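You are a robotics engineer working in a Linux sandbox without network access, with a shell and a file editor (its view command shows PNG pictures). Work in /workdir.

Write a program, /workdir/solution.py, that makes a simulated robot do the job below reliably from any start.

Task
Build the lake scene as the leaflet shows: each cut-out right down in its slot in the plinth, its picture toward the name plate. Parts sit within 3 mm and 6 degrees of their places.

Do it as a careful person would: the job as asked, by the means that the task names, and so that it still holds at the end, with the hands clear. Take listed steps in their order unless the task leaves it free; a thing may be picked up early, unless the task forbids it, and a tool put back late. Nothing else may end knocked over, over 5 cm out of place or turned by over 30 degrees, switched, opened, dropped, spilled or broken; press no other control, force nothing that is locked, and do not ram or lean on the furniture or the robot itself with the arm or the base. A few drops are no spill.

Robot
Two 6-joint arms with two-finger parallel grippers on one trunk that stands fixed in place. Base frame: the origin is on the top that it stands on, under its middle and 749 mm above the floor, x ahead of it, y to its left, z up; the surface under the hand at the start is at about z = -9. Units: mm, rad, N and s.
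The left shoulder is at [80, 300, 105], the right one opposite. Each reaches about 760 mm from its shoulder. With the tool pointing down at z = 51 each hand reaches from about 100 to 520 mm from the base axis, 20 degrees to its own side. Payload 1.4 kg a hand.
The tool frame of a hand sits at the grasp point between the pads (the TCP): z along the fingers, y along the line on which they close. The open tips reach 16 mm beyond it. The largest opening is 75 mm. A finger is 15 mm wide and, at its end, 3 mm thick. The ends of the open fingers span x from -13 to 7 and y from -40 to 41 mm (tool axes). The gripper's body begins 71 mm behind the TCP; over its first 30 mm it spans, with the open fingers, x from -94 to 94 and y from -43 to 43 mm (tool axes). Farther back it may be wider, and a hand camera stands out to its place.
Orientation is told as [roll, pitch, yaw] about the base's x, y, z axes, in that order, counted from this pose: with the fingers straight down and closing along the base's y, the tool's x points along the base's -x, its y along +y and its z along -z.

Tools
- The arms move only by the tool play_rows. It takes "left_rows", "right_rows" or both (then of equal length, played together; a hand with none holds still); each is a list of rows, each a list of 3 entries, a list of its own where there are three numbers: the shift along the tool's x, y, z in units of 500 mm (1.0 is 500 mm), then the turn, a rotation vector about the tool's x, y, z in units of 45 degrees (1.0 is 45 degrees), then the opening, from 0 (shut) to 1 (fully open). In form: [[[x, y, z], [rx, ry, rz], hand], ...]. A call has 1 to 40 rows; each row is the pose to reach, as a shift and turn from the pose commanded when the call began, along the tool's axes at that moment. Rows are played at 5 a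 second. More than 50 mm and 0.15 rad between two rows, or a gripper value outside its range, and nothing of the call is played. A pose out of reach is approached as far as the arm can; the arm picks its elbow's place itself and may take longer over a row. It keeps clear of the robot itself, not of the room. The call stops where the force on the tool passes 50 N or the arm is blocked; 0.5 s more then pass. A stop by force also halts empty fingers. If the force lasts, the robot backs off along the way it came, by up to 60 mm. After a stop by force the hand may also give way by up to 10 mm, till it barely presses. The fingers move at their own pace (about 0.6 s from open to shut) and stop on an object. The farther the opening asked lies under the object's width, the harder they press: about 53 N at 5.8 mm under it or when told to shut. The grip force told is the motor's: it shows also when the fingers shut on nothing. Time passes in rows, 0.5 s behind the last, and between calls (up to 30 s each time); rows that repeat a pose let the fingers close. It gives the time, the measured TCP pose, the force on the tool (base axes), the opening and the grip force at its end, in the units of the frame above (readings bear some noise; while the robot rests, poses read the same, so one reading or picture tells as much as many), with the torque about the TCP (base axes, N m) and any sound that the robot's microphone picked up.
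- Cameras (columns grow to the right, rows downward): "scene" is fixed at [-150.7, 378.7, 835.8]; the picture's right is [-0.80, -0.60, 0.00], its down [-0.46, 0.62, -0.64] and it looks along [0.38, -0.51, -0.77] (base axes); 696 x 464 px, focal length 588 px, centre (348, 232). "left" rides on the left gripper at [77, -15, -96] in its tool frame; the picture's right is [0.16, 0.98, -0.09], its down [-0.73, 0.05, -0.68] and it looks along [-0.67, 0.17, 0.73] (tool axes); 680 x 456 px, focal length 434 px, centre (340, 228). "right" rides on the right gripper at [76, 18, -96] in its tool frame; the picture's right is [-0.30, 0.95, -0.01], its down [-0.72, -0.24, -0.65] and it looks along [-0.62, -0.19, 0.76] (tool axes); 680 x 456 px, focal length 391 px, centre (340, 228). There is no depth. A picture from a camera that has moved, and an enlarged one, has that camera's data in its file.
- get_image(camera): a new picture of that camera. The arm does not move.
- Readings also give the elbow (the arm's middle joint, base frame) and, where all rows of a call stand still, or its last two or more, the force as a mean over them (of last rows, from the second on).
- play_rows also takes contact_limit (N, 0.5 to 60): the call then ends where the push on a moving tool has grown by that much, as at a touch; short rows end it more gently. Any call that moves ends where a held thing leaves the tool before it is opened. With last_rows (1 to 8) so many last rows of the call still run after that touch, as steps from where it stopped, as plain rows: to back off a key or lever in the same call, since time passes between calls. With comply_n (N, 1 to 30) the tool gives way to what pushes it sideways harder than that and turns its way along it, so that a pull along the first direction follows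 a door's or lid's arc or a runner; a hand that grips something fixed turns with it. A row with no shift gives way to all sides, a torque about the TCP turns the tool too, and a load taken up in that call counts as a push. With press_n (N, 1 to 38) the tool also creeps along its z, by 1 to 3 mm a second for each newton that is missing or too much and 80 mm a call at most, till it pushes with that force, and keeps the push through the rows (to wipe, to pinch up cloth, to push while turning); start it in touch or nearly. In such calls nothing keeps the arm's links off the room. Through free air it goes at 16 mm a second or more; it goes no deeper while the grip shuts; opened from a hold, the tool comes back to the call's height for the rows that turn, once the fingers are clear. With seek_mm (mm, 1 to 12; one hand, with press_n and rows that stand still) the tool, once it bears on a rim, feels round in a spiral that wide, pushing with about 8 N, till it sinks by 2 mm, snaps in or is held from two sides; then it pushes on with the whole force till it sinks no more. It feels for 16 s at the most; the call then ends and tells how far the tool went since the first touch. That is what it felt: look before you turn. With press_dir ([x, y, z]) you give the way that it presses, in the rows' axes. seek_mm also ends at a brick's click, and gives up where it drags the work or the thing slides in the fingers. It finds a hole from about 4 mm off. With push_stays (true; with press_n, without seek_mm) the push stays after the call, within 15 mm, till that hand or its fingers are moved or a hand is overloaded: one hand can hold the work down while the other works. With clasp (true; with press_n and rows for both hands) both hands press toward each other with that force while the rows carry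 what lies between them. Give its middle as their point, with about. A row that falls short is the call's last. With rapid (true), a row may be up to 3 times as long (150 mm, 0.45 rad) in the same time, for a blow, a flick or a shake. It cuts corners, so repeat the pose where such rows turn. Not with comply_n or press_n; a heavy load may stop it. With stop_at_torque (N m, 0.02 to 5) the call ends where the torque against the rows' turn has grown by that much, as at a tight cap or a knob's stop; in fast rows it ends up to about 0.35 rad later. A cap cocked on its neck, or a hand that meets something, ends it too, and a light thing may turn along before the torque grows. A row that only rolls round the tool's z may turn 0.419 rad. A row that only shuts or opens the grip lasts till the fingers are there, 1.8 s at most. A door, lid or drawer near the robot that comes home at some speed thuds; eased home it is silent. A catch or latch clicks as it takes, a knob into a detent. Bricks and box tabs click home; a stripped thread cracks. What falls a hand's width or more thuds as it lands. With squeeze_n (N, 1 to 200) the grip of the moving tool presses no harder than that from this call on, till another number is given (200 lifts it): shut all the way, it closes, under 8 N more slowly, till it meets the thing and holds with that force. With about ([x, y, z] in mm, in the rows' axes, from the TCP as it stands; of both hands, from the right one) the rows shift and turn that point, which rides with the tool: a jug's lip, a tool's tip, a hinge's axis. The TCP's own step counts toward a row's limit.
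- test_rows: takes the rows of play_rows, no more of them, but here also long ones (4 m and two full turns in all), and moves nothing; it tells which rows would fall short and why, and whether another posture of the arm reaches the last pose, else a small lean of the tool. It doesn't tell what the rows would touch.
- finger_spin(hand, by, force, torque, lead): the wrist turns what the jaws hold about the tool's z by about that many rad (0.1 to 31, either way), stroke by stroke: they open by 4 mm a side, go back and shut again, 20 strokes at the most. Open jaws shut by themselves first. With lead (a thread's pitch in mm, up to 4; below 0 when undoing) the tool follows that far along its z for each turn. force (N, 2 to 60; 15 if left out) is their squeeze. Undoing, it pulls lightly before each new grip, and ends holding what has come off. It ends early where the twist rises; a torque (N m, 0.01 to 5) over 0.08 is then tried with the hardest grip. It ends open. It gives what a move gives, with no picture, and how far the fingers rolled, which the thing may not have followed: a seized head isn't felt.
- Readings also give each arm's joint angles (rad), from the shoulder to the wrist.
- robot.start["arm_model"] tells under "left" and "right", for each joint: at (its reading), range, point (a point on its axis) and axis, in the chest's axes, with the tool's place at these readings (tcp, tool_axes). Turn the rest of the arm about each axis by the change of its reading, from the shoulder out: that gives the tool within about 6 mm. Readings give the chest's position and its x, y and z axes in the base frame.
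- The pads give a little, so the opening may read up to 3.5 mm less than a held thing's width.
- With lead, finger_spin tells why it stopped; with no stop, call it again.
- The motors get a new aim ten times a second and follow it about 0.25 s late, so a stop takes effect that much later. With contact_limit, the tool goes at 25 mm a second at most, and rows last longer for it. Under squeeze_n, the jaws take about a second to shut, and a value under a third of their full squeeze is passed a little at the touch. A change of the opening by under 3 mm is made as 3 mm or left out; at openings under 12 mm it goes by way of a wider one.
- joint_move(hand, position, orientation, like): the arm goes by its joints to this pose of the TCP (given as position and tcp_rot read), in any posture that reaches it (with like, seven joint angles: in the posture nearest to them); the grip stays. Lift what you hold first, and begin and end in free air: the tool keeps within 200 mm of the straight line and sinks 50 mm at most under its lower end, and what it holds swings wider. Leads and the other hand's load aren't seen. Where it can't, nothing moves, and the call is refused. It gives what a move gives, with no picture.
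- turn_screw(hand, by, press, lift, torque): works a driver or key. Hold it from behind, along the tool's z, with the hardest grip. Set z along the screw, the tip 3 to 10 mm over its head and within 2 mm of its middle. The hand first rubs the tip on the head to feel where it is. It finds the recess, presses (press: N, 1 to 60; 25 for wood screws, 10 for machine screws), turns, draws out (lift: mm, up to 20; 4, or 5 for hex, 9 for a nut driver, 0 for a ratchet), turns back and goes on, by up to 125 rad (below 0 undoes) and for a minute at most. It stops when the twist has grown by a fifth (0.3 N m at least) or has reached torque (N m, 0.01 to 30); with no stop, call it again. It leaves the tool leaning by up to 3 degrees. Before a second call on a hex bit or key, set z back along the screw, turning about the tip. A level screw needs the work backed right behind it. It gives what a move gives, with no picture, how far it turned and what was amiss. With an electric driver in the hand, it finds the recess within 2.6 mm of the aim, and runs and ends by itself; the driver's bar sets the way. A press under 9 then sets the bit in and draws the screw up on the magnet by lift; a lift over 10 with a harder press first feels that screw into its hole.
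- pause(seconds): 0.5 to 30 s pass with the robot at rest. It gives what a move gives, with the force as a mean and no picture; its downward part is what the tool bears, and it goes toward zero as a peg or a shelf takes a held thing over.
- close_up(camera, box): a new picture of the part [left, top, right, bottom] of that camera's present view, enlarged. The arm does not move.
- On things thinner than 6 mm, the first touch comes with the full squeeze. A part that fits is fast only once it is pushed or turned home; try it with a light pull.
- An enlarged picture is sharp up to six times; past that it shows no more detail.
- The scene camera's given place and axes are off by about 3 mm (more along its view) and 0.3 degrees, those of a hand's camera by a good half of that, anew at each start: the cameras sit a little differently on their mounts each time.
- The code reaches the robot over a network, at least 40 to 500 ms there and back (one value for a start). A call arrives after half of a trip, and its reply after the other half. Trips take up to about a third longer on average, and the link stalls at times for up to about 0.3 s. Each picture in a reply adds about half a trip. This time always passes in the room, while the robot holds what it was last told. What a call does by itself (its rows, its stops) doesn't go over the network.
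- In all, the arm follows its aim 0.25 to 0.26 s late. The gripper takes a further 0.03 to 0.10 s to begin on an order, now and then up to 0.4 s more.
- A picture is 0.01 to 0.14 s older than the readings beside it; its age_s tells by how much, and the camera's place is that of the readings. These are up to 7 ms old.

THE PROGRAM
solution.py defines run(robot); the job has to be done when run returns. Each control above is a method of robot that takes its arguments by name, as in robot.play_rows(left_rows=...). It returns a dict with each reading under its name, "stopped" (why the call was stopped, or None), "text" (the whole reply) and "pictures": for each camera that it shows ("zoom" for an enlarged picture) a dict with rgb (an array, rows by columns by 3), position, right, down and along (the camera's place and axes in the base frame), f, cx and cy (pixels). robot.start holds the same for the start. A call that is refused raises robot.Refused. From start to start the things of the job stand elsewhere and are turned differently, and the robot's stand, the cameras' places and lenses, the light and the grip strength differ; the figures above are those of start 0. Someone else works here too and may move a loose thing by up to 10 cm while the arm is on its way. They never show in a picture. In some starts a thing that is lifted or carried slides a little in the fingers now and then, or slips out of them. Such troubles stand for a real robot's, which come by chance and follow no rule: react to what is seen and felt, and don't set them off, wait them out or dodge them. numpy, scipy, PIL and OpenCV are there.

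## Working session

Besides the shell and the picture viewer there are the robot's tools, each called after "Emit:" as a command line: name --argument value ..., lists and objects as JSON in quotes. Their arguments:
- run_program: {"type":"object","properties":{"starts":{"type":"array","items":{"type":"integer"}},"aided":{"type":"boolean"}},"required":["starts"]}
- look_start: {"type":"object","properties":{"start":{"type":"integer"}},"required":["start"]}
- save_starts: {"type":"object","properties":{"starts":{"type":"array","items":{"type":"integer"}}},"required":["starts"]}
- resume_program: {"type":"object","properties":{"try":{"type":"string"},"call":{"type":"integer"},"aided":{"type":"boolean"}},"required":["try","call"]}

Start 0 reads:
t: 0.0
left_position: [398.0, 298.0, 133.7]
left_tcp_rot: [-0.001, 0.0, 0.002]
left_wrist_force: [-0.3, -0.5, 0.5]
left_ft_torque: [-0.02, -0.01, -0.03]
left_width: 75.0
left_gripper_force: 0.0
left_joint angles: [0.005, 0.436, 0.0, 1.257, 1.449, 1.569, 0.005]
left_elbow: [192.0, 298.9, 344.1]
right_position: [398.5, -298.5, 130.8]
right_tcp_rot: [0.002, -0.003, -0.005]
right_wrist_force: [0.6, 0.4, 0.4]
right_ft_torque: [-0.01, -0.03, 0.05]
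right_width: 75.0
right_gripper_force: 0.0
right_joint angles: [0.003, 0.433, 0.0, 1.272, 1.433, 1.569, 0.009]
right_elbow: [191.0, -300.0, 344.9]
chest position: [0.1, -0.0, 105.1]
chest axes: [[1.0, 0.0, 0.0], [0.0, 1.0, 0.0], [0.0, 0.0, 1.0]]
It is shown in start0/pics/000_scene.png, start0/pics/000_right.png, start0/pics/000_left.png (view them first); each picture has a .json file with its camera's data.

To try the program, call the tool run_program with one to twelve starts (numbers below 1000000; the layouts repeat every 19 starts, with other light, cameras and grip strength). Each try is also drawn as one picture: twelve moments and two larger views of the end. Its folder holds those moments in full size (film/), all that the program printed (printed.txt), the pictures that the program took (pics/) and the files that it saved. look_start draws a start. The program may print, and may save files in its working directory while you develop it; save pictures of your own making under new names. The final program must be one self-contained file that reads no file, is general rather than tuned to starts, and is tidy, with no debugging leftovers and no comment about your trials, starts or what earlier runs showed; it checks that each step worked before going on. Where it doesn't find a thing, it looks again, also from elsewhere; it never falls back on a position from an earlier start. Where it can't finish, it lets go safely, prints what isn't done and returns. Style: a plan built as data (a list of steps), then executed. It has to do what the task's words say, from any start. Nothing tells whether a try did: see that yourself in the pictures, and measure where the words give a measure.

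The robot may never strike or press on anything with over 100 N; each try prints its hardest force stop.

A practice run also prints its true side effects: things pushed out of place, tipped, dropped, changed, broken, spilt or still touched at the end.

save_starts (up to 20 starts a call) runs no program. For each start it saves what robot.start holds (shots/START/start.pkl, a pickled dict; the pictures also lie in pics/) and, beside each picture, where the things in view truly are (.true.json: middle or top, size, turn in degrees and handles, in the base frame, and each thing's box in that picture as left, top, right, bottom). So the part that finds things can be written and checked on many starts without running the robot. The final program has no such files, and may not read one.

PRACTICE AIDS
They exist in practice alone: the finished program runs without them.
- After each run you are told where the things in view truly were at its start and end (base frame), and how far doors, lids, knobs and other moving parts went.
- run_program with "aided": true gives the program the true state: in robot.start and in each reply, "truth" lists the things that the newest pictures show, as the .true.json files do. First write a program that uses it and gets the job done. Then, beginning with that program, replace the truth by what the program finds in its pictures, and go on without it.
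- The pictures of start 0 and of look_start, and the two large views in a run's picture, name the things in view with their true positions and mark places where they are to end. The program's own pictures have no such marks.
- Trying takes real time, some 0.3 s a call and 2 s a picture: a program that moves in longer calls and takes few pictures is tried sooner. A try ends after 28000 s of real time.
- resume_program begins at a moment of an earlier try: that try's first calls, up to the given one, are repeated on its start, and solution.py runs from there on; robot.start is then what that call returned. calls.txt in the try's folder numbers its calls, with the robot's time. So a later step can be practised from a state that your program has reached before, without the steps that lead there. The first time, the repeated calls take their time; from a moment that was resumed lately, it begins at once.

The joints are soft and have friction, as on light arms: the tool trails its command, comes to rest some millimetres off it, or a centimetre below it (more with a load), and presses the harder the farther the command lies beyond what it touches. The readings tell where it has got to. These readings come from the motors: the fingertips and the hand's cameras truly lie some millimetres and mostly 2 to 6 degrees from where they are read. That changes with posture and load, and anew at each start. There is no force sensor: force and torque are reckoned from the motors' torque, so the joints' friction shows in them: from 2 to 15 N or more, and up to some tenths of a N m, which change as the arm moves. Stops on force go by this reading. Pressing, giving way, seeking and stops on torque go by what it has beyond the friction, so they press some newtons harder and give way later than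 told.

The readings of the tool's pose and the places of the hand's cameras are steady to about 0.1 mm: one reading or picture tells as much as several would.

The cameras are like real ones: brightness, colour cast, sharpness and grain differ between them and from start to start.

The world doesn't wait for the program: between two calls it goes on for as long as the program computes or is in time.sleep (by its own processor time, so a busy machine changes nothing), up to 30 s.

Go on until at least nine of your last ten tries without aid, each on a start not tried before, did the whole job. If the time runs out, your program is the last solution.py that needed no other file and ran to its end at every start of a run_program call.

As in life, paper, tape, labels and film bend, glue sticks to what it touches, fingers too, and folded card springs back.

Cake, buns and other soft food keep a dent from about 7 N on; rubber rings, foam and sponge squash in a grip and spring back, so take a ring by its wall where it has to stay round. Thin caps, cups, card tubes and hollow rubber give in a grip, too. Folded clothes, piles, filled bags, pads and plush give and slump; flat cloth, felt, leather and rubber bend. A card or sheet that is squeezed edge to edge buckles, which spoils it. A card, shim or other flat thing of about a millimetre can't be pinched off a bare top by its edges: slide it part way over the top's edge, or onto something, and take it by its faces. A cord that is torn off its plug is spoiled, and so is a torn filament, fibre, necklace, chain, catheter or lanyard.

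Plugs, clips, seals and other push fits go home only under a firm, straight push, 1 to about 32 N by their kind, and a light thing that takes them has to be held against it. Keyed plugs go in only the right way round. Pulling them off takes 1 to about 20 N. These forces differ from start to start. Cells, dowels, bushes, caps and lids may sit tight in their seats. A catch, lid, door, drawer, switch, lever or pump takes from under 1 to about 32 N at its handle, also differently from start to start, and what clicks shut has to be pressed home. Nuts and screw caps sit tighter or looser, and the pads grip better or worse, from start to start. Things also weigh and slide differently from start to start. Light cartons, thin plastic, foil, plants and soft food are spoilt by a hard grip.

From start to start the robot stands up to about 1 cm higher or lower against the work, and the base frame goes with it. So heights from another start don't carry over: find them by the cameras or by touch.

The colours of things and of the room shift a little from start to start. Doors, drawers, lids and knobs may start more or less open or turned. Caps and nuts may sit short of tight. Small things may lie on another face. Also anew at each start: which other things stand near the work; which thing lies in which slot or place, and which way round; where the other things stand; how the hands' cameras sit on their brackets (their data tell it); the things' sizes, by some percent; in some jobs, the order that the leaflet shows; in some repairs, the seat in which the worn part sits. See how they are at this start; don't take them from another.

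```bash
cd /workdir; ls -laR . | head -50; cat start0/pics/*.json; nproc; free -g
```

```text
.:
total 16
drwxr-xr-x  4 agent agent 4096 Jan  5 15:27 .
drwxr-xr-x 22 root  root  4096 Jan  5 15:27 ..
drwxr-xr-x  2 agent agent 4096 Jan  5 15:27 pics
drwxr-xr-x  3 agent agent 4096 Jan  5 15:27 start0

./pics:
total 8
drwxr-xr-x 2 agent agent 4096 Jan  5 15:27 .
drwxr-xr-x 4 agent agent 4096 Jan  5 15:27 ..

./start0:
total 12
drwxr-xr-x 3 agent agent 4096 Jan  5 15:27 .
drwxr-xr-x 4 agent agent 4096 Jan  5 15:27 ..
drwxr-xr-x 2 agent agent 4096 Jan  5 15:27 pics

./start0/pics:
total 1296
drwxr-xr-x 2 agent agent   4096 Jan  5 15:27 .
drwxr-xr-x 3 agent agent   4096 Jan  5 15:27 ..
-rw-r--r-- 1 agent agent    193 Jan  1  1970 000_left.json
-rw-r--r-- 1 agent agent 341921 Jan  1  1970 000_left.png
-rw-r--r-- 1 agent agent    196 Jan  1  1970 000_right.json
-rw-r--r-- 1 agent agent 401923 Jan  1  1970 000_right.png
-rw-r--r-- 1 agent agent    197 Jan  1  1970 000_scene.json
-rw-r--r-- 1 agent agent 555585 Jan  1  1970 000_scene.png
{"position": [321.2, 283.7, 230.2], "right": [-0.1594, 0.9835, 0.0856], "down": [0.729, 0.0589, 0.682], "along": [0.6657, 0.1712, -0.7264], "f": 433.6, "cx": 340.0, "cy": 228.0, "age_s": 0.023}{"position": [322.5, -280.5, 225.9], "right": [0.3093, 0.9509, 0.0114], "down": [0.716, -0.2408, 0.6552], "along": [0.6258, -0.1945, -0.7554], "f": 390.8, "cx": 340.0, "cy": 228.0, "age_s": 0.028}{"position": [-150.7, 378.7, 835.8], "right": [-0.8003, -0.5997, 0.0], "down": [-0.4626, 0.6174, -0.6362], "along": [0.3815, -0.5091, -0.7715], "f": 587.8, "cx": 348.0, "cy": 232.0, "age_s": 0.057}2
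               total        used        free      shared  buff/cache   available
Mem:               3           0           3           0           0           3
Swap:              0           0           0
```

View /workdir/start0/pics/000_scene.png

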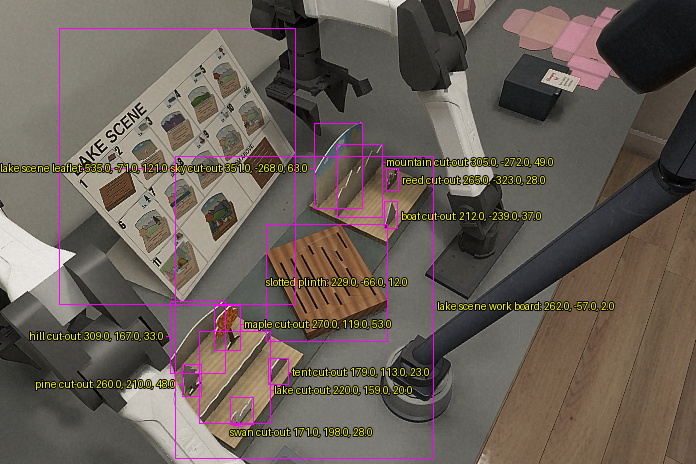

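View /workdir/start0/pics/000_right.png

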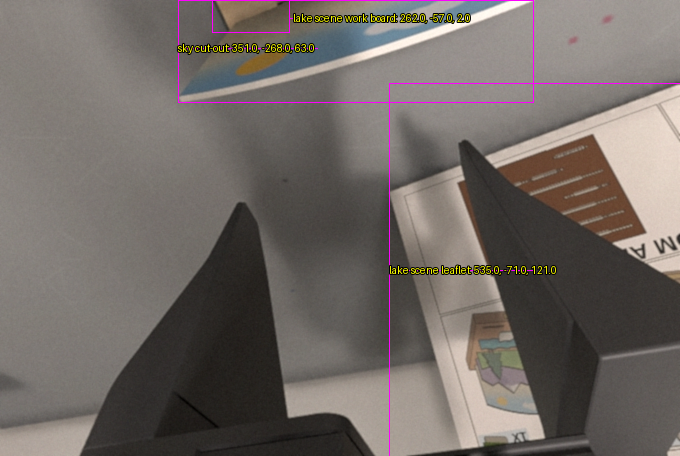

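View /workdir/start0/pics/000_left.png

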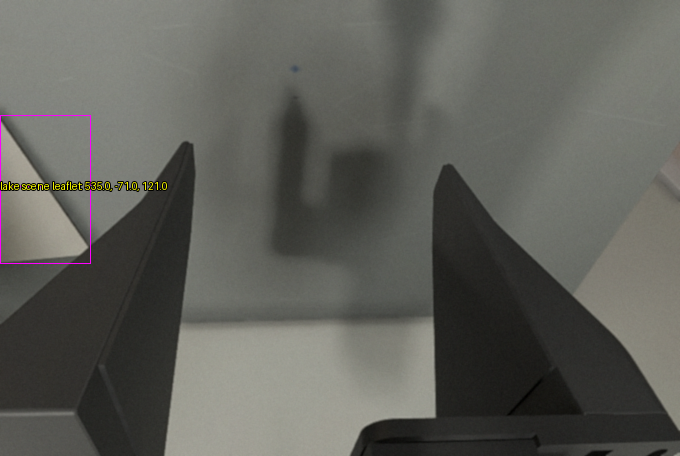

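Emit:
save_starts --starts '[0,1,2,3,4,5,6,7,8,9,10,11,12,13,14,15,16,17,18,19]'

```text
shots/0: start.pkl, pics/000_scene.true.json, pics/000_right.true.json, pics/000_left.true.json
shots/1: start.pkl, pics/000_scene.true.json, pics/000_right.true.json, pics/000_left.true.json
shots/2: start.pkl, pics/000_scene.true.json, pics/000_right.true.json, pics/000_left.true.json
shots/3: start.pkl, pics/000_scene.true.json, pics/000_right.true.json, pics/000_left.true.json
shots/4: start.pkl, pics/000_scene.true.json, pics/000_right.true.json, pics/000_left.true.json
shots/5: start.pkl, pics/000_scene.true.json, pics/000_right.true.json, pics/000_left.true.json
shots/6: start.pkl, pics/000_scene.true.json, pics/000_right.true.json, pics/000_left.true.json
shots/7: start.pkl, pics/000_scene.true.json, pics/000_right.true.json, pics/000_left.true.json
shots/8: start.pkl, pics/000_scene.true.json, pics/000_right.true.json, pics/000_left.true.json
shots/9: start.pkl, pics/000_scene.true.json, pics/000_right.true.json, pics/000_left.true.json
shots/10: start.pkl, pics/000_scene.true.json, pics/000_right.true.json, pics/000_left.true.json
shots/11: start.pkl, pics/000_scene.true.json, pics/000_right.true.json, pics/000_left.true.json
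shots/12: start.pkl, pics/000_scene.true.json, pics/000_right.true.json, pics/000_left.true.json
shots/13: start.pkl, pics/000_scene.true.json, pics/000_right.true.json, pics/000_left.true.json
shots/14: start.pkl, pics/000_scene.true.json, pics/000_right.true.json, pics/000_left.true.json
shots/15: start.pkl, pics/000_scene.true.json, pics/000_right.true.json, pics/000_left.true.json
shots/16: start.pkl, pics/000_scene.true.json, pics/000_right.true.json, pics/000_left.true.json
shots/17: start.pkl, pics/000_scene.true.json, pics/000_right.true.json, pics/000_left.true.json
shots/18: start.pkl, pics/000_scene.true.json, pics/000_right.true.json, pics/000_left.true.json
shots/19: start.pkl, pics/000_scene.true.json, pics/000_right.true.json, pics/000_left.true.json
```

```bash
cd /workdir; ls -R shots | head -30; cat shots/0/pics/*scene.true.json; python3 -c "
import pickle
d=pickle.load(open('shots/0/start.pkl','rb'))
for k,v in d.items():
    if k!='pictures': print(k,v)
import cv2,scipy,numpy;print(cv2.__version__,scipy.__version__,numpy.__version__)
"; pip list 2>/dev/null
```

```text
shots:
0
1
10
11
12
13
14
15
16
17
18
19
2
3
4
5
6
7
8
9

shots/0:
pics
start.pkl

shots/0/pics:
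000_left.json
000_left.png
000_left.true.json
{"time_s": 0.0, "things": [{"name": "slotted plinth", "centre": [229.0, -66.0, 12.0], "size": [182.0, 145.0, 25.0], "yaw": -27.0, "tilt": 0, "foot_top_z": [0.0, 25.0], "box": [266, 224, 387, 341]}, {"name": "sky cut-out", "centre": [351.0, -268.0, 63.0], "size": [164.0, 2.0, 120.0], "yaw": -85.0, "tilt": 2, "foot_top_z": [3.0, 123.0], "box": [314, 123, 362, 208]}, {"name": "mountain cut-out", "centre": [305.0, -272.0, 49.0], "size": [164.0, 2.0, 90.0], "yaw": 95.0, "tilt": 0, "foot_top_z": [3.0, 94.0], "box": [337, 144, 382, 217]}, {"name": "hill cut-out", "centre": [309.0, 167.0, 33.0], "size": [164.0, 2.0, 58.0], "yaw": 95.0, "tilt": 0, "foot_top_z": [3.0, 62.0], "box": [170, 301, 225, 373]}, {"name": "maple cut-out", "centre": [270.0, 119.0, 53.0], "size": [53.0, 2.0, 98.0], "yaw": -85.0, "tilt": 2, "foot_top_z": [3.0, 102.0], "box": [214, 305, 240, 350]}, {"name": "pine cut-out", "centre": [260.0, 210.0, 48.0], "size": [37.0, 2.0, 90.0], "yaw": 95.0, "tilt": 1, "foot_top_z": [3.0, 94.0], "box": [182, 364, 201, 396]}, {"name": "lake cut-out", "centre": [220.0, 159.0, 20.0], "size": [164.0, 2.0, 34.0], "yaw": 95.0, "tilt": 0, "foot_top_z": [3.0, 37.0], "box": [199, 331, 270, 423]}, {"name": "boat cut-out", "centre": [212.0, -239.0, 37.0], "size": [47.0, 2.0, 68.0], "yaw": 95.0, "tilt": 0, "foot_top_z": [3.0, 71.0], "box": [384, 201, 397, 228]}, {"name": "swan cut-out", "centre": [171.0, 198.0, 28.0], "size": [47.0, 2.0, 49.0], "yaw": -85.0, "tilt": 1, "foot_top_z": [3.0, 53.0], "box": [230, 397, 253, 424]}, {"name": "reed cut-out", "centre": [265.0, -323.0, 28.0], "size": [43.0, 2.0, 49.0], "yaw": 95.0, "tilt": 0, "foot_top_z": [3.0, 53.0], "box": [386, 168, 398, 190]}, {"name": "tent cut-out", "centre": [179.0, 113.0, 23.0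], "size": [48.0, 2.0, 40.0], "yaw": 95.0, "tilt": 0, "foot_top_z": [3.0, 43.0], "box": [268, 358, 288, 384]}, {"name": "lake scene leaflet", "centre": [535.0, -71.0, 121.0], "size": [410.0, 188.0, 259.0], "yaw": -78.0, "tilt": 0, "foot_top_z": [-9.0, 250.0], "box": [59, 28, 295, 304]}, {"name": "lake scene work board", "centre": [262.0, -57.0, 2.0], "size": [623.0, 186.0, 22.0], "yaw": -85.0, "tilt": 0, "foot_top_z": [-9.0, 14.0], "box": [175, 156, 433, 458]}]}stopped None
text t: 0.0
left_position: [398.0, 298.0, 133.7]
left_tcp_rot: [-0.001, 0.0, 0.002]
left_wrist_force: [-0.3, -0.5, 0.5]
left_ft_torque: [-0.02, -0.01, -0.03]
left_width: 75.0
left_gripper_force: 0.0
left_joint angles: [0.005, 0.436, 0.0, 1.257, 1.449, 1.569, 0.005]
left_elbow: [192.0, 298.9, 344.1]
right_position: [398.5, -298.5, 130.8]
right_tcp_rot: [0.002, -0.003, -0.005]
right_wrist_force: [0.6, 0.4, 0.4]
right_ft_torque: [-0.01, -0.03, 0.05]
right_width: 75.0
right_gripper_force: 0.0
right_joint angles: [0.003, 0.433, 0.0, 1.272, 1.433, 1.569, 0.009]
right_elbow: [191.0, -300.0, 344.9]
chest position: [0.1, -0.0, 105.1]
chest axes: [[1.0, 0.0, 0.0], [0.0, 1.0, 0.0], [0.0, 0.0, 1.0]]
t 0.0
left_position [398.0, 298.0, 133.7]
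left_tcp_rot [-0.001, 0.0, 0.002]
left_wrist_force [-0.3, -0.5, 0.5]
left_ft_torque [-0.02, -0.01, -0.03]
left_width 75.0
left_gripper_force 0.0
left_joint angles [0.005, 0.436, 0.0, 1.257, 1.449, 1.569, 0.005]
left_elbow [192.0, 298.9, 344.1]
right_position [398.5, -298.5, 130.8]
right_tcp_rot [0.002, -0.003, -0.005]
right_wrist_force [0.6, 0.4, 0.4]
right_ft_torque [-0.01, -0.03, 0.05]
right_width 75.0
right_gripper_force 0.0
right_joint angles [0.003, 0.433, 0.0, 1.272, 1.433, 1.569, 0.009]
right_elbow [191.0, -300.0, 344.9]
chest position [0.1, -0.0, 105.1]
chest axes [[1.0, 0.0, 0.0], [0.0, 1.0, 0.0], [0.0, 0.0, 1.0]]
arm_model {'left': {'at': [0.00436, 0.43668, 0.0, 1.25611, 1.4495, 1.56853, 0.00593], 'range': [[-2.58309, 3.01942], [-1.53589, 2.05949], [0.0, 0.0], [0.03491, 3.05433], [-1.53589, 1.53589], [0.03491, 3.10669], [-2.05949, 2.05949]], 'point': [[60.0, 300.0, -40.9], [80.0, 299.9, 0.0], [80.0, 299.9, 0.0], [191.6, 299.4, 239.3], [442.1, 298.3, 269.0], [481.6, 298.1, 195.0], [442.1, 298.2, 159.7]], 'axis': [[0.0, 0.0, -1.0], [0.0044, 1.0, 0.0], [0.0, 0.0, 0.0], [0.0044, 1.0, 0.0], [0.0044, 1.0, 0.0], [1.0, -0.0044, -0.0005], [0.0005, 0.0022, 1.0]], 'slides': [False, False, False, False, False, False, False], 'tcp': [398.0, 297.9, 28.8], 'tool_axes': [[-1.0, -0.0015, 0.0005], [-0.0015, 1.0, -0.0022], [-0.0005, -0.0022, -1.0]]}, 'right': {'at': [0.00279, 0.43284, 0.0, 1.27252, 1.43239, 1.56957, 0.00855], 'range': [[-2.58309, 3.01942], [-1.53589, 2.05949], [0.0, 0.0], [0.03491, 3.05433], [-1.53589, 1.53589], [0.03491, 3.10669], [-2.05949, 2.05949]], 'point': [[60.0, -300.0, -40.9], [80.0, -299.9, 0.0], [80.0, -299.9, 0.0], [190.7, -299.6, 239.7], [441.6, -298.9, 266.3], [481.4, -298.8, 192.4], [442.0, -298.9, 157.0]], 'axis': [[0.0, 0.0, 1.0], [-0.0028, 1.0,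 0.0], [0.0, 0.0, 0.0], [-0.0028, 1.0, 0.0], [-0.0028, 1.0, 0.0], [-1.0, -0.0028, -0.0039], [0.0039, 0.0012, -1.0]], 'slides': [False, False, False, False, False, False, False], 'tcp': [398.5, -298.5, 25.8], 'tool_axes': [[-1.0, 0.0057, -0.0039], [0.0057, 1.0, 0.0012], [0.0039, 0.0012, -1.0]]}}
4.12.0 1.16.1 2.3.5
```

```bash
cd /workdir; python3 -c "
import pickle,cv2,numpy as np
ims=[pickle.load(open(f'shots/{i}/start.pkl','rb'))['pictures']['scene']['rgb'] for i in range(20)]
for j in range(0,20,6):
    L=[]
    for i in range(j,j+6):
        im=ims[i].copy() if i<20 else np.zeros_like(ims[0])
        cv2.putText(im,str(i),(5,30),0,1,(255,255,0),2);L.append(im)
    cv2.imwrite(f'pics/m{j}.png',np.vstack([np.hstack(L[k:k+2]) for k in (0,2,4)])[:,:,::-1])
import json
for i in range(20):
    t=json.load(open(f'shots/{i}/pics/000_scene.true.json'))
    c=json.load(open(f'shots/{i}/pics/000_scene.json'))
    print(i,c['position'],c['along'],c['f'])
    for x in t['things']:
        print('   ',x['name'],x['centre'],x['size'],x['yaw'],x['tilt'],x['foot_top_z'])
" | head -150; which gcc g++ cc; python3 -V; python3 -c "import torch"; python3 -c "import sklearn"; python3 -c "import matplotlib"; python3 -c "import numba"
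```

```text
0 [-150.7, 378.7, 835.8] [0.3815, -0.5091, -0.7715] 587.8
    slotted plinth [229.0, -66.0, 12.0] [182.0, 145.0, 25.0] -27.0 0 [0.0, 25.0]
    sky cut-out [351.0, -268.0, 63.0] [164.0, 2.0, 120.0] -85.0 2 [3.0, 123.0]
    mountain cut-out [305.0, -272.0, 49.0] [164.0, 2.0, 90.0] 95.0 0 [3.0, 94.0]
    hill cut-out [309.0, 167.0, 33.0] [164.0, 2.0, 58.0] 95.0 0 [3.0, 62.0]
    maple cut-out [270.0, 119.0, 53.0] [53.0, 2.0, 98.0] -85.0 2 [3.0, 102.0]
    pine cut-out [260.0, 210.0, 48.0] [37.0, 2.0, 90.0] 95.0 1 [3.0, 94.0]
    lake cut-out [220.0, 159.0, 20.0] [164.0, 2.0, 34.0] 95.0 0 [3.0, 37.0]
    boat cut-out [212.0, -239.0, 37.0] [47.0, 2.0, 68.0] 95.0 0 [3.0, 71.0]
    swan cut-out [171.0, 198.0, 28.0] [47.0, 2.0, 49.0] -85.0 1 [3.0, 53.0]
    reed cut-out [265.0, -323.0, 28.0] [43.0, 2.0, 49.0] 95.0 0 [3.0, 53.0]
    tent cut-out [179.0, 113.0, 23.0] [48.0, 2.0, 40.0] 95.0 0 [3.0, 43.0]
    lake scene leaflet [535.0, -71.0, 121.0] [410.0, 188.0, 259.0] -78.0 0 [-9.0, 250.0]
    lake scene work board [262.0, -57.0, 2.0] [623.0, 186.0, 22.0] -85.0 0 [-9.0, 14.0]
1 [-486.5, -916.1, 1265.9] [0.4521, 0.5715, -0.6848] 637.4
    slotted plinth [297.0, 17.0, 18.0] [186.0, 148.0, 26.0] -95.0 0 [5.0, 30.0]
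    sky cut-out [366.0, -218.0, 70.0] [167.0, 2.0, 123.0] -91.0 2 [9.0, 131.0]
    mountain cut-out [318.0, -218.0, 55.0] [167.0, 2.0, 92.0] 89.0 0 [9.0, 101.0]
    hill cut-out [372.0, 229.0, 38.0] [167.0, 2.0, 60.0] 89.0 0 [8.0, 68.0]
    maple cut-out [327.0, 184.0, 59.0] [55.0, 2.0, 101.0] -91.0 2 [8.0, 109.0]
    pine cut-out [327.0, 277.0, 54.0] [38.0, 2.0, 92.0] 89.0 1 [8.0, 101.0]
    lake cut-out [281.0, 230.0, 26.0] [167.0, 2.0, 35.0] 89.0 0 [9.0, 43.0]
    swan cut-out [236.0, 275.0, 33.0] [48.0, 2.0, 50.0] -91.0 1 [8.0, 59.0]
    reed cut-out [272.0, -264.0, 34.0] [44.0, 2.0, 50.0] 89.0 0 [8.0, 59.0]
    tent cut-out [234.0, 188.0, 29.0] [49.0, 2.0, 41.0] 89.0 0 [8.0, 49.0]
    gold mist bottle [307.0, -457.0, 66.0] [38.0, 38.0, 139.0] 40.0 0 [-4.0, 135.0]
    lake scene leaflet [548.0, 57.0, 119.0] [388.0, 178.0, 245.0] -97.0 0 [-4.0, 241.0]
    lake scene work board [300.0, 6.0, 8.0] [638.0, 190.0, 23.0] -91.0 0 [-4.0, 19.0]
2 [-157.5, 441.1, 715.8] [0.4454, -0.5907, -0.6728] 637.4
    slotted plinth [328.0, -79.0, 15.0] [195.0, 155.0, 27.0] 89.0 0 [1.0, 28.0]
    sky cut-out [414.0, -300.0, 69.0] [175.0, 2.0, 128.0] -86.0 2 [5.0, 134.0]
    mountain cut-out [364.0, -303.0, 54.0] [175.0, 2.0, 96.0] 94.0 0 [5.0, 102.0]
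    hill cut-out [379.0, 166.0, 37.0] [175.0, 2.0, 63.0] 94.0 0 [5.0, 68.0]
    maple cut-out [338.0, 116.0, 58.0] [57.0, 2.0, 105.0] -86.0 3 [5.0, 111.0]
    lake cut-out [284.0, 160.0, 24.0] [175.0, 2.0, 36.0] 94.0 0 [5.0, 42.0]
    boat cut-out [265.0, -265.0, 42.0] [50.0, 2.0, 73.0] 94.0 0 [5.0, 78.0]
    swan cut-out [233.0, 202.0, 31.0] [50.0, 2.0, 53.0] -86.0 1 [5.0, 58.0]
    reed cut-out [319.0, -356.0, 32.0] [46.0, 2.0, 53.0] 94.0 0 [5.0, 58.0]
    tent cut-out [240.0, 112.0, 27.0] [52.0, 2.0, 43.0] 94.0 0 [5.0, 48.0]
    lake scene work board [324.0, -72.0, 4.0] [666.0, 199.0, 24.0] -86.0 0 [-8.0, 16.0]
    lake scene leaflet [596.0, -91.0, 124.0] [416.0, 191.0, 263.0] -77.0 0 [-8.0, 255.0]
    mat cleaner bottle [631.0, 259.0, 62.0] [38.0, 38.0, 139.0] -17.0 0 [-8.0, 131.0]
3 [-35.9, 465.9, 802.6] [0.3708, -0.539, -0.7563] 637.4
    slotted plinth [307.0, -112.0, 16.0] [186.0, 148.0, 26.0] -91.0 0 [3.0, 29.0]
    sky cut-out [403.0, -324.0, 68.0] [167.0, 2.0, 122.0] -83.0 2 [7.0, 129.0]
    mountain cut-out [348.0, 118.0, 53.0] [167.0, 2.0, 92.0] -83.0 0 [7.0, 99.0]
    hill cut-out [356.0, -329.0, 37.0] [167.0, 2.0, 60.0] -83.0 0 [7.0, 66.0]
    maple cut-out [309.0, 68.0, 57.0] [54.0, 2.0, 100.0] -83.0 2 [7.0, 107.0]
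    lake cut-out [257.0, 107.0, 24.0] [167.0, 2.0, 35.0] 97.0 0 [7.0, 42.0]
    boat cut-out [260.0, -298.0, 42.0] [47.0, 2.0, 69.0] 97.0 0 [7.0, 76.0]
    swan cut-out [207.0, 145.0, 32.0] [47.0, 2.0, 50.0] -83.0 1 [6.0, 57.0]
    reed cut-out [316.0, -382.0, 32.0] [44.0, 2.0, 50.0] 97.0 0 [7.0, 57.0]
    tent cut-out [217.0, 59.0, 27.0] [49.0, 2.0, 41.0] 97.0 0 [7.0, 48.0]
    lake scene work board [306.0, -111.0, 6.0] [635.0, 189.0, 23.0] -83.0 0 [-5.0, 17.0]
    lake scene leaflet [557.0, -45.0, 125.0] [413.0, 189.0, 261.0] -93.0 0 [-5.0, 256.0]
4 [-327.4, -504.9, 609.9] [0.6599, 0.5292, -0.5334] 637.4
    slotted plinth [240.0, -26.0, 20.0] [196.0, 156.0, 27.0] -50.0 0 [6.0, 33.0]
    sky cut-out [336.0, -291.0, 75.0] [176.0, 2.0, 129.0] -97.0 2 [10.0, 139.0]
    mountain cut-out [287.0, -285.0, 59.0] [176.0, 2.0, 97.0] 83.0 0 [10.0, 107.0]
    hill cut-out [390.0, 175.0, 42.0] [176.0, 2.0, 63.0] 83.0 0 [10.0, 73.0]
    maple cut-out [338.0, 133.0, 63.0] [57.0, 2.0, 106.0] -97.0 2 [10.0, 116.0]
    pine cut-out [348.0, 230.0, 58.0] [40.0, 2.0, 97.0] 84.0 1 [9.0, 107.0]
    lake cut-out [294.0, 186.0, 28.0] [176.0, 2.0, 37.0] 83.0 0 [10.0, 47.0]
    swan cut-out [252.0, 238.0, 36.0] [50.0, 2.0, 53.0] -97.0 1 [9.0, 63.0]
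    reed cut-out [234.0, -329.0, 37.0] [46.0, 2.0, 53.0] 83.0 0 [10.0, 63.0]
    tent cut-out [242.0, 147.0, 32.0] [52.0, 2.0, 43.0] 83.0 0 [10.0, 53.0]
    brush pot [564.0, 357.0, 45.0] [76.0, 76.0, 95.0] -95.0 0 [-3.0, 92.0]
    lake scene work board [291.0, -50.0, 9.0] [669.0, 200.0, 24.0] -97.0 0 [-3.0, 21.0]
    lake scene leaflet [558.0, 2.0, 136.0] [441.0, 202.0, 278.0] -103.0 0 [-3.0, 276.0]
5 [14.3, 131.2, 980.9] [0.2588, -0.1198, -0.9585] 519.9
    slotted plinth [271.0, -109.0, 17.0] [196.0, 156.0, 27.0] 171.0 0 [3.0, 30.0]
    sky cut-out [368.0, -327.0, 72.0] [176.0, 2.0, 129.0] -95.0 2 [7.0, 136.0]
    mountain cut-out [410.0, 140.0, 56.0] [176.0, 2.0, 97.0] -95.0 0 [7.0, 104.0]
    hill cut-out [319.0, -323.0, 39.0] [176.0, 2.0, 63.0] -95.0 0 [7.0, 70.0]
    maple cut-out [359.0, 96.0, 60.0] [57.0, 2.0, 106.0] -95.0 2 [7.0, 113.0]
    pine cut-out [366.0, 193.0, 55.0] [40.0, 2.0, 97.0] 85.0 1 [7.0, 104.0]
    lake cut-out [314.0, 149.0, 26.0] [176.0, 2.0, 36.0] 85.0 0 [7.0, 44.0]
    boat cut-out [228.0, -269.0, 44.0] [50.0, 2.0, 73.0] 85.0 0 [7.0, 80.0]
    swan cut-out [271.0, 199.0, 34.0] [50.0, 2.0, 53.0] -95.0 1 [7.0, 60.0]
    reed cut-out [266.0, -368.0, 34.0] [46.0, 2.0, 53.0] 85.0 0 [7.0, 60.0]
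    tent cut-out [262.0, 108.0, 29.0] [52.0, 2.0, 43.0] 85.0 0 [7.0, 50.0]
    lake scene work board [316.0, -87.0, 6.0] [668.0, 200.0, 24.0] -95.0 0 [-6.0, 18.0]
    lake scene leaflet [586.0, -81.0, 136.0] [449.0, 206.0, 284.0] -100.0 0 [-6.0, 278.0]
6 [-193.0, -415.4, 754.9] [0.477, 0.5735, -0.6661] 637.4
    slotted plinth [323.0, 46.0, 21.0] [186.0, 148.0, 26.0] -104.0 0 [8.0, 34.0]
    sky cut-out [368.0, -184.0, 73.0] [167.0, 2.0, 123.0] -96.0 3 [12.0, 135.0]
    mountain cut-out [320.0, -178.0, 58.0] [167.0, 2.0, 92.0] 84.0 0 [12.0, 104.0]
    hill cut-out [415.0, 261.0, 42.0] [167.0, 2.0, 60.0] 84.0 0 [12.0, 72.0]
    maple cut-out [367.0, 220.0, 62.0] [55.0, 2.0, 101.0] -96.0 3 [12.0, 113.0]
    pine cut-out [375.0, 314.0, 58.0] [38.0, 2.0, 92.0] 84.0 1 [11.0, 104.0]
    lake cut-out [324.0, 271.0, 29.0] [167.0, 2.0, 35.0] 84.0 0 [12.0, 47.0]
    boat cut-out [234.0, -126.0, 47.0] [48.0, 2.0, 69.0] 84.0 0 [12.0, 81.0]
    swan cut-out [283.0, 320.0, 37.0] [48.0, 2.0, 50.0] -96.0 1 [11.0, 63.0]
    reed cut-out [269.0, -221.0, 37.0] [44.0, 2.0, 50.0] 84.0 0 [12.0, 62.0]
    tent cut-out [274.0, 234.0, 32.0] [49.0, 2.0, 41.0] 84.0 0 [12.0, 53.0]
    lake scene leaflet [597.0, 114.0, 137.0] [435.0, 199.0, 275.0] -100.0 0 [0.0, 274.0]
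    mat cleaner bottle [277.0, 525.0, 69.0] [38.0, 38.0, 139.0] 154.0 0 [0.0, 138.0]
    lake scene work board [322.0, 46.0, 11.0] [637.0, 190.0, 23.0] -96.0 0 [0.0, 22.0]
    gold mist bottle [153.0, 500.0, 69.0] [38.0, 38.0, 139.0] 153.0 0 [0.0, 138.0]
7 [-140.2, 411.6, 804.3] [0.4214, -0.5438, -0.7258] 637.4
    slotted plinth [293.0, -176.0, 14.0] [192.0, 153.0, 26.0] 174.0 0 [1.0, 27.0]
    sky cut-out [337.0, -376.0, 68.0] [172.0, 2.0, 126.0] -95.0 2 [5.0, 131.0]
    mountain cut-out [374.0, 82.0, 52.0] [172.0, 2.0, 95.0] -95.0 0 [5.0, 100.0]
    hill cut-out [288.0, -372.0, 35.0] [172.0, 2.0, 62.0] -95.0 0 [5.0, 66.0]
    maple cut-out [325.0, 39.0, 56.0] [56.0, 2.0, 104.0] -95.0 2 [5.0, 108.0]
    pine cut-out [332.0, 135.0, 52.0] [39.0, 2.0, 95.0] 85.0 0 [5.0, 100.0]
    lake cut-out [281.0, 90.0, 23.0] [172.0, 2.0, 36.0] 85.0 0 [5.0, 40.0]
    boat cut-out [198.0, -320.0, 40.0] [49.0, 2.0, 71.0] 85.0 0 [5.0, 76.0]
    swan cut-out [238.0, 139.0, 30.0] [49.0, 2.0, 52.0] -95.0 1 [4.0, 57.0]
    reed cut-out [237.0, -417.0, 31.0] [45.0, 2.0, 52.0] 85.0 0 [5.0, 56.0]
    tent cut-out [230.0, 50.0, 26.0] [51.0, 2.0, 42.0] 85.0 0 [5.0, 47.0]
    lake scene work board [284.0, -141.0, 4.0] [656.0, 196.0, 23.0] -95.0 0 [-8.0, 15.0]
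    lake scene leaflet [566.0, -114.0, 125.0] [420.0, 193.0, 265.0] -91.0 0 [-8.0, 257.0]
8 [-878.2, -1342.3, 1457.5] [0.5351, 0.5852, -0.6092] 637.4
    slotted plinth [313.0, -136.0, 13.0] [191.0, 152.0, 26.0] -96.0 0 [0.0, 26.0]
    sky cut-out [377.0, -376.0, 67.0] [171.0, 2.0, 126.0] -93.0 2 [4.0, 130.0]
    mountain cut-out [396.0, 82.0, 51.0] [171.0, 2.0, 94.0] 87.0 0 [4.0, 98.0]
    hill cut-out [329.0, -374.0, 35.0] [171.0, 2.0, 61.0] 87.0 0 [4.0, 65.0]
    maple cut-out [349.0, 37.0, 55.0] [56.0, 2.0, 103.0] -93.0 2 [4.0, 107.0]
    pine cut-out [352.0, 133.0, 51.0] [39.0, 2.0, 94.0] 87.0 1 [3.0, 99.0]
    lake cut-out [303.0, 86.0, 22.0] [171.0, 2.0, 36.0] 87.0 0 [4.0, 40.0]
    boat cut-out [237.0, -325.0, 39.0] [49.0, 2.0, 71.0] 87.0 0 [4.0, 75.0]
    swan cut-out [258.0, 133.0, 29.0] [49.0, 2.0, 52.0] -93.0 1 [3.0, 56.0]
    reed cut-out [280.0, -420.0, 30.0] [45.0, 2.0, 52.0] 87.0 0 [4.0, 55.0]
    tent cut-out [254.0, 44.0, 25.0] [51.0, 2.0, 42.0] 87.0 0 [4.0, 46.0]
    brush pot [503.0, -386.0, 39.0] [76.0, 76.0, 95.0] 95.0 0 [-9.0, 86.0]
    mat cleaner bottle [593.0, 306.0, 61.0] [38.0, 38.0, 139.0] -84.0 0 [-9.0, 130.0]
    lake scene work board [316.0, -144.0, 3.0] [653.0, 195.0, 23.0] -93.0 0 [-9.0, 15.0]
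    lake scene leaflet [585.0, -47.0, 130.0] [438.0, 201.0, 277.0] -91.0 0 [-9.0, 268.0]
9 [-464.8, -870.6, 1340.1] [0.4179, 0.5485, -0.7242] 637.4
    slotted plinth [310.0, 8.0, 16.0] [193.0, 153.0, 27.0] -88.0 0 [2.0, 29.0]
    sky cut-out [392.0, -245.0, 70.0] [173.0, 2.0, 127.0] -90.0 2 [6.0, 133.0]
    mountain cut-out [343.0, -246.0, 54.0] [173.0, 2.0, 95.0] 90.0 0 [6.0, 102.0]
    hill cut-out [388.0, 217.0, 37.0] [173.0, 2.0, 62.0] 90.0 0 [6.0, 68.0]
    maple cut-out [343.0, 169.0, 58.0] [56.0, 2.0, 104.0] -90.0 2 [6.0, 110.0]
    pine cut-out [341.0, 265.0, 54.0] [39.0, 2.0, 95.0] 90.0 1 [6.0, 102.0]
    lake cut-out [294.0, 216.0, 24.0] [173.0, 2.0, 36.0] 90.0 0 [6.0, 42.0]
    boat cut-out [249.0, -202.0, 42.0] [49.0, 2.0, 72.0] 90.0 0 [6.0, 78.0]
    swan cut-out [246.0, 261.0, 32.0] [49.0, 2.0, 52.0] -90.0 1 [6.0, 59.0]
    reed cut-out [296.0, -295.0, 32.0] [45.0, 2.0, 52.0] 90.0 0 [6.0, 58.0]
    tent cut-out [247.0, 172.0, 28.0] [51.0, 2.0, 42.0] 90.0 0 [6.0, 49.0]
    lake scene work board [318.0, -15.0, 5.0] [659.0, 197.0, 24.0] -90.0 0 [-6.0, 17.0]
    lake scene leaflet [585.0, -10.0, 117.0] [390.0, 179.0, 246.0] -97.0 0 [-6.0, 240.0]
    label feeder [163.0, -705.0, 31.0] [120.0, 118.0, 75.0] -90.0 0 [-6.0, 69.0]
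10 [-30.4, -91.0, 980.8] [0.3174, 0.1136, -0.9415] 637.4
    slotted plinth [276.0, -69.0, 22.0] [195.0, 155.0, 27.0] 150.0 0 [8.0, 35.0]
    sky cut-out [391.0, -288.0, 76.0] [175.0, 2.0, 129.0] -90.0 2 [12.0, 141.0]
    mountain cut-out [341.0, -288.0, 60.0] [175.0, 2.0, 97.0] 90.0 0 [12.0, 109.0]
    hill cut-out [391.0, 180.0, 43.0] [175.0, 2.0, 63.0] 90.0 0 [12.0, 75.0]
    maple cut-out [344.0, 133.0, 65.0] [57.0, 2.0, 105.0] -90.0 2 [12.0, 118.0]
Python 3.13.15Exception ignored on flushing sys.stdout:
BrokenPipeError: [Errno 32] Broken pipe
which: no gcc in (/usr/local/sbin:/usr/local/bin:/usr/sbin:/usr/bin:/sbin:/bin)
which: no g++ in (/usr/local/sbin:/usr/local/bin:/usr/sbin:/usr/bin:/sbin:/bin)
which: no cc in (/usr/local/sbin:/usr/local/bin:/usr/sbin:/usr/bin:/sbin:/bin)
Traceback (most recent call last):
  File "<string>", line 1, in <module>
    import torch
ModuleNotFoundError: No module named 'torch'
Traceback (most recent call last):
  File "<string>", line 1, in <module>
    import sklearn
ModuleNotFoundError: No module named 'sklearn'
Traceback (most recent call last):
  File "<string>", line 1, in <module>
    import matplotlib
ModuleNotFoundError: No module named 'matplotlib'
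Traceback (most recent call last):
  File "<string>", line 1, in <module>
    import numba
ModuleNotFoundError: No module named 'numba'
```

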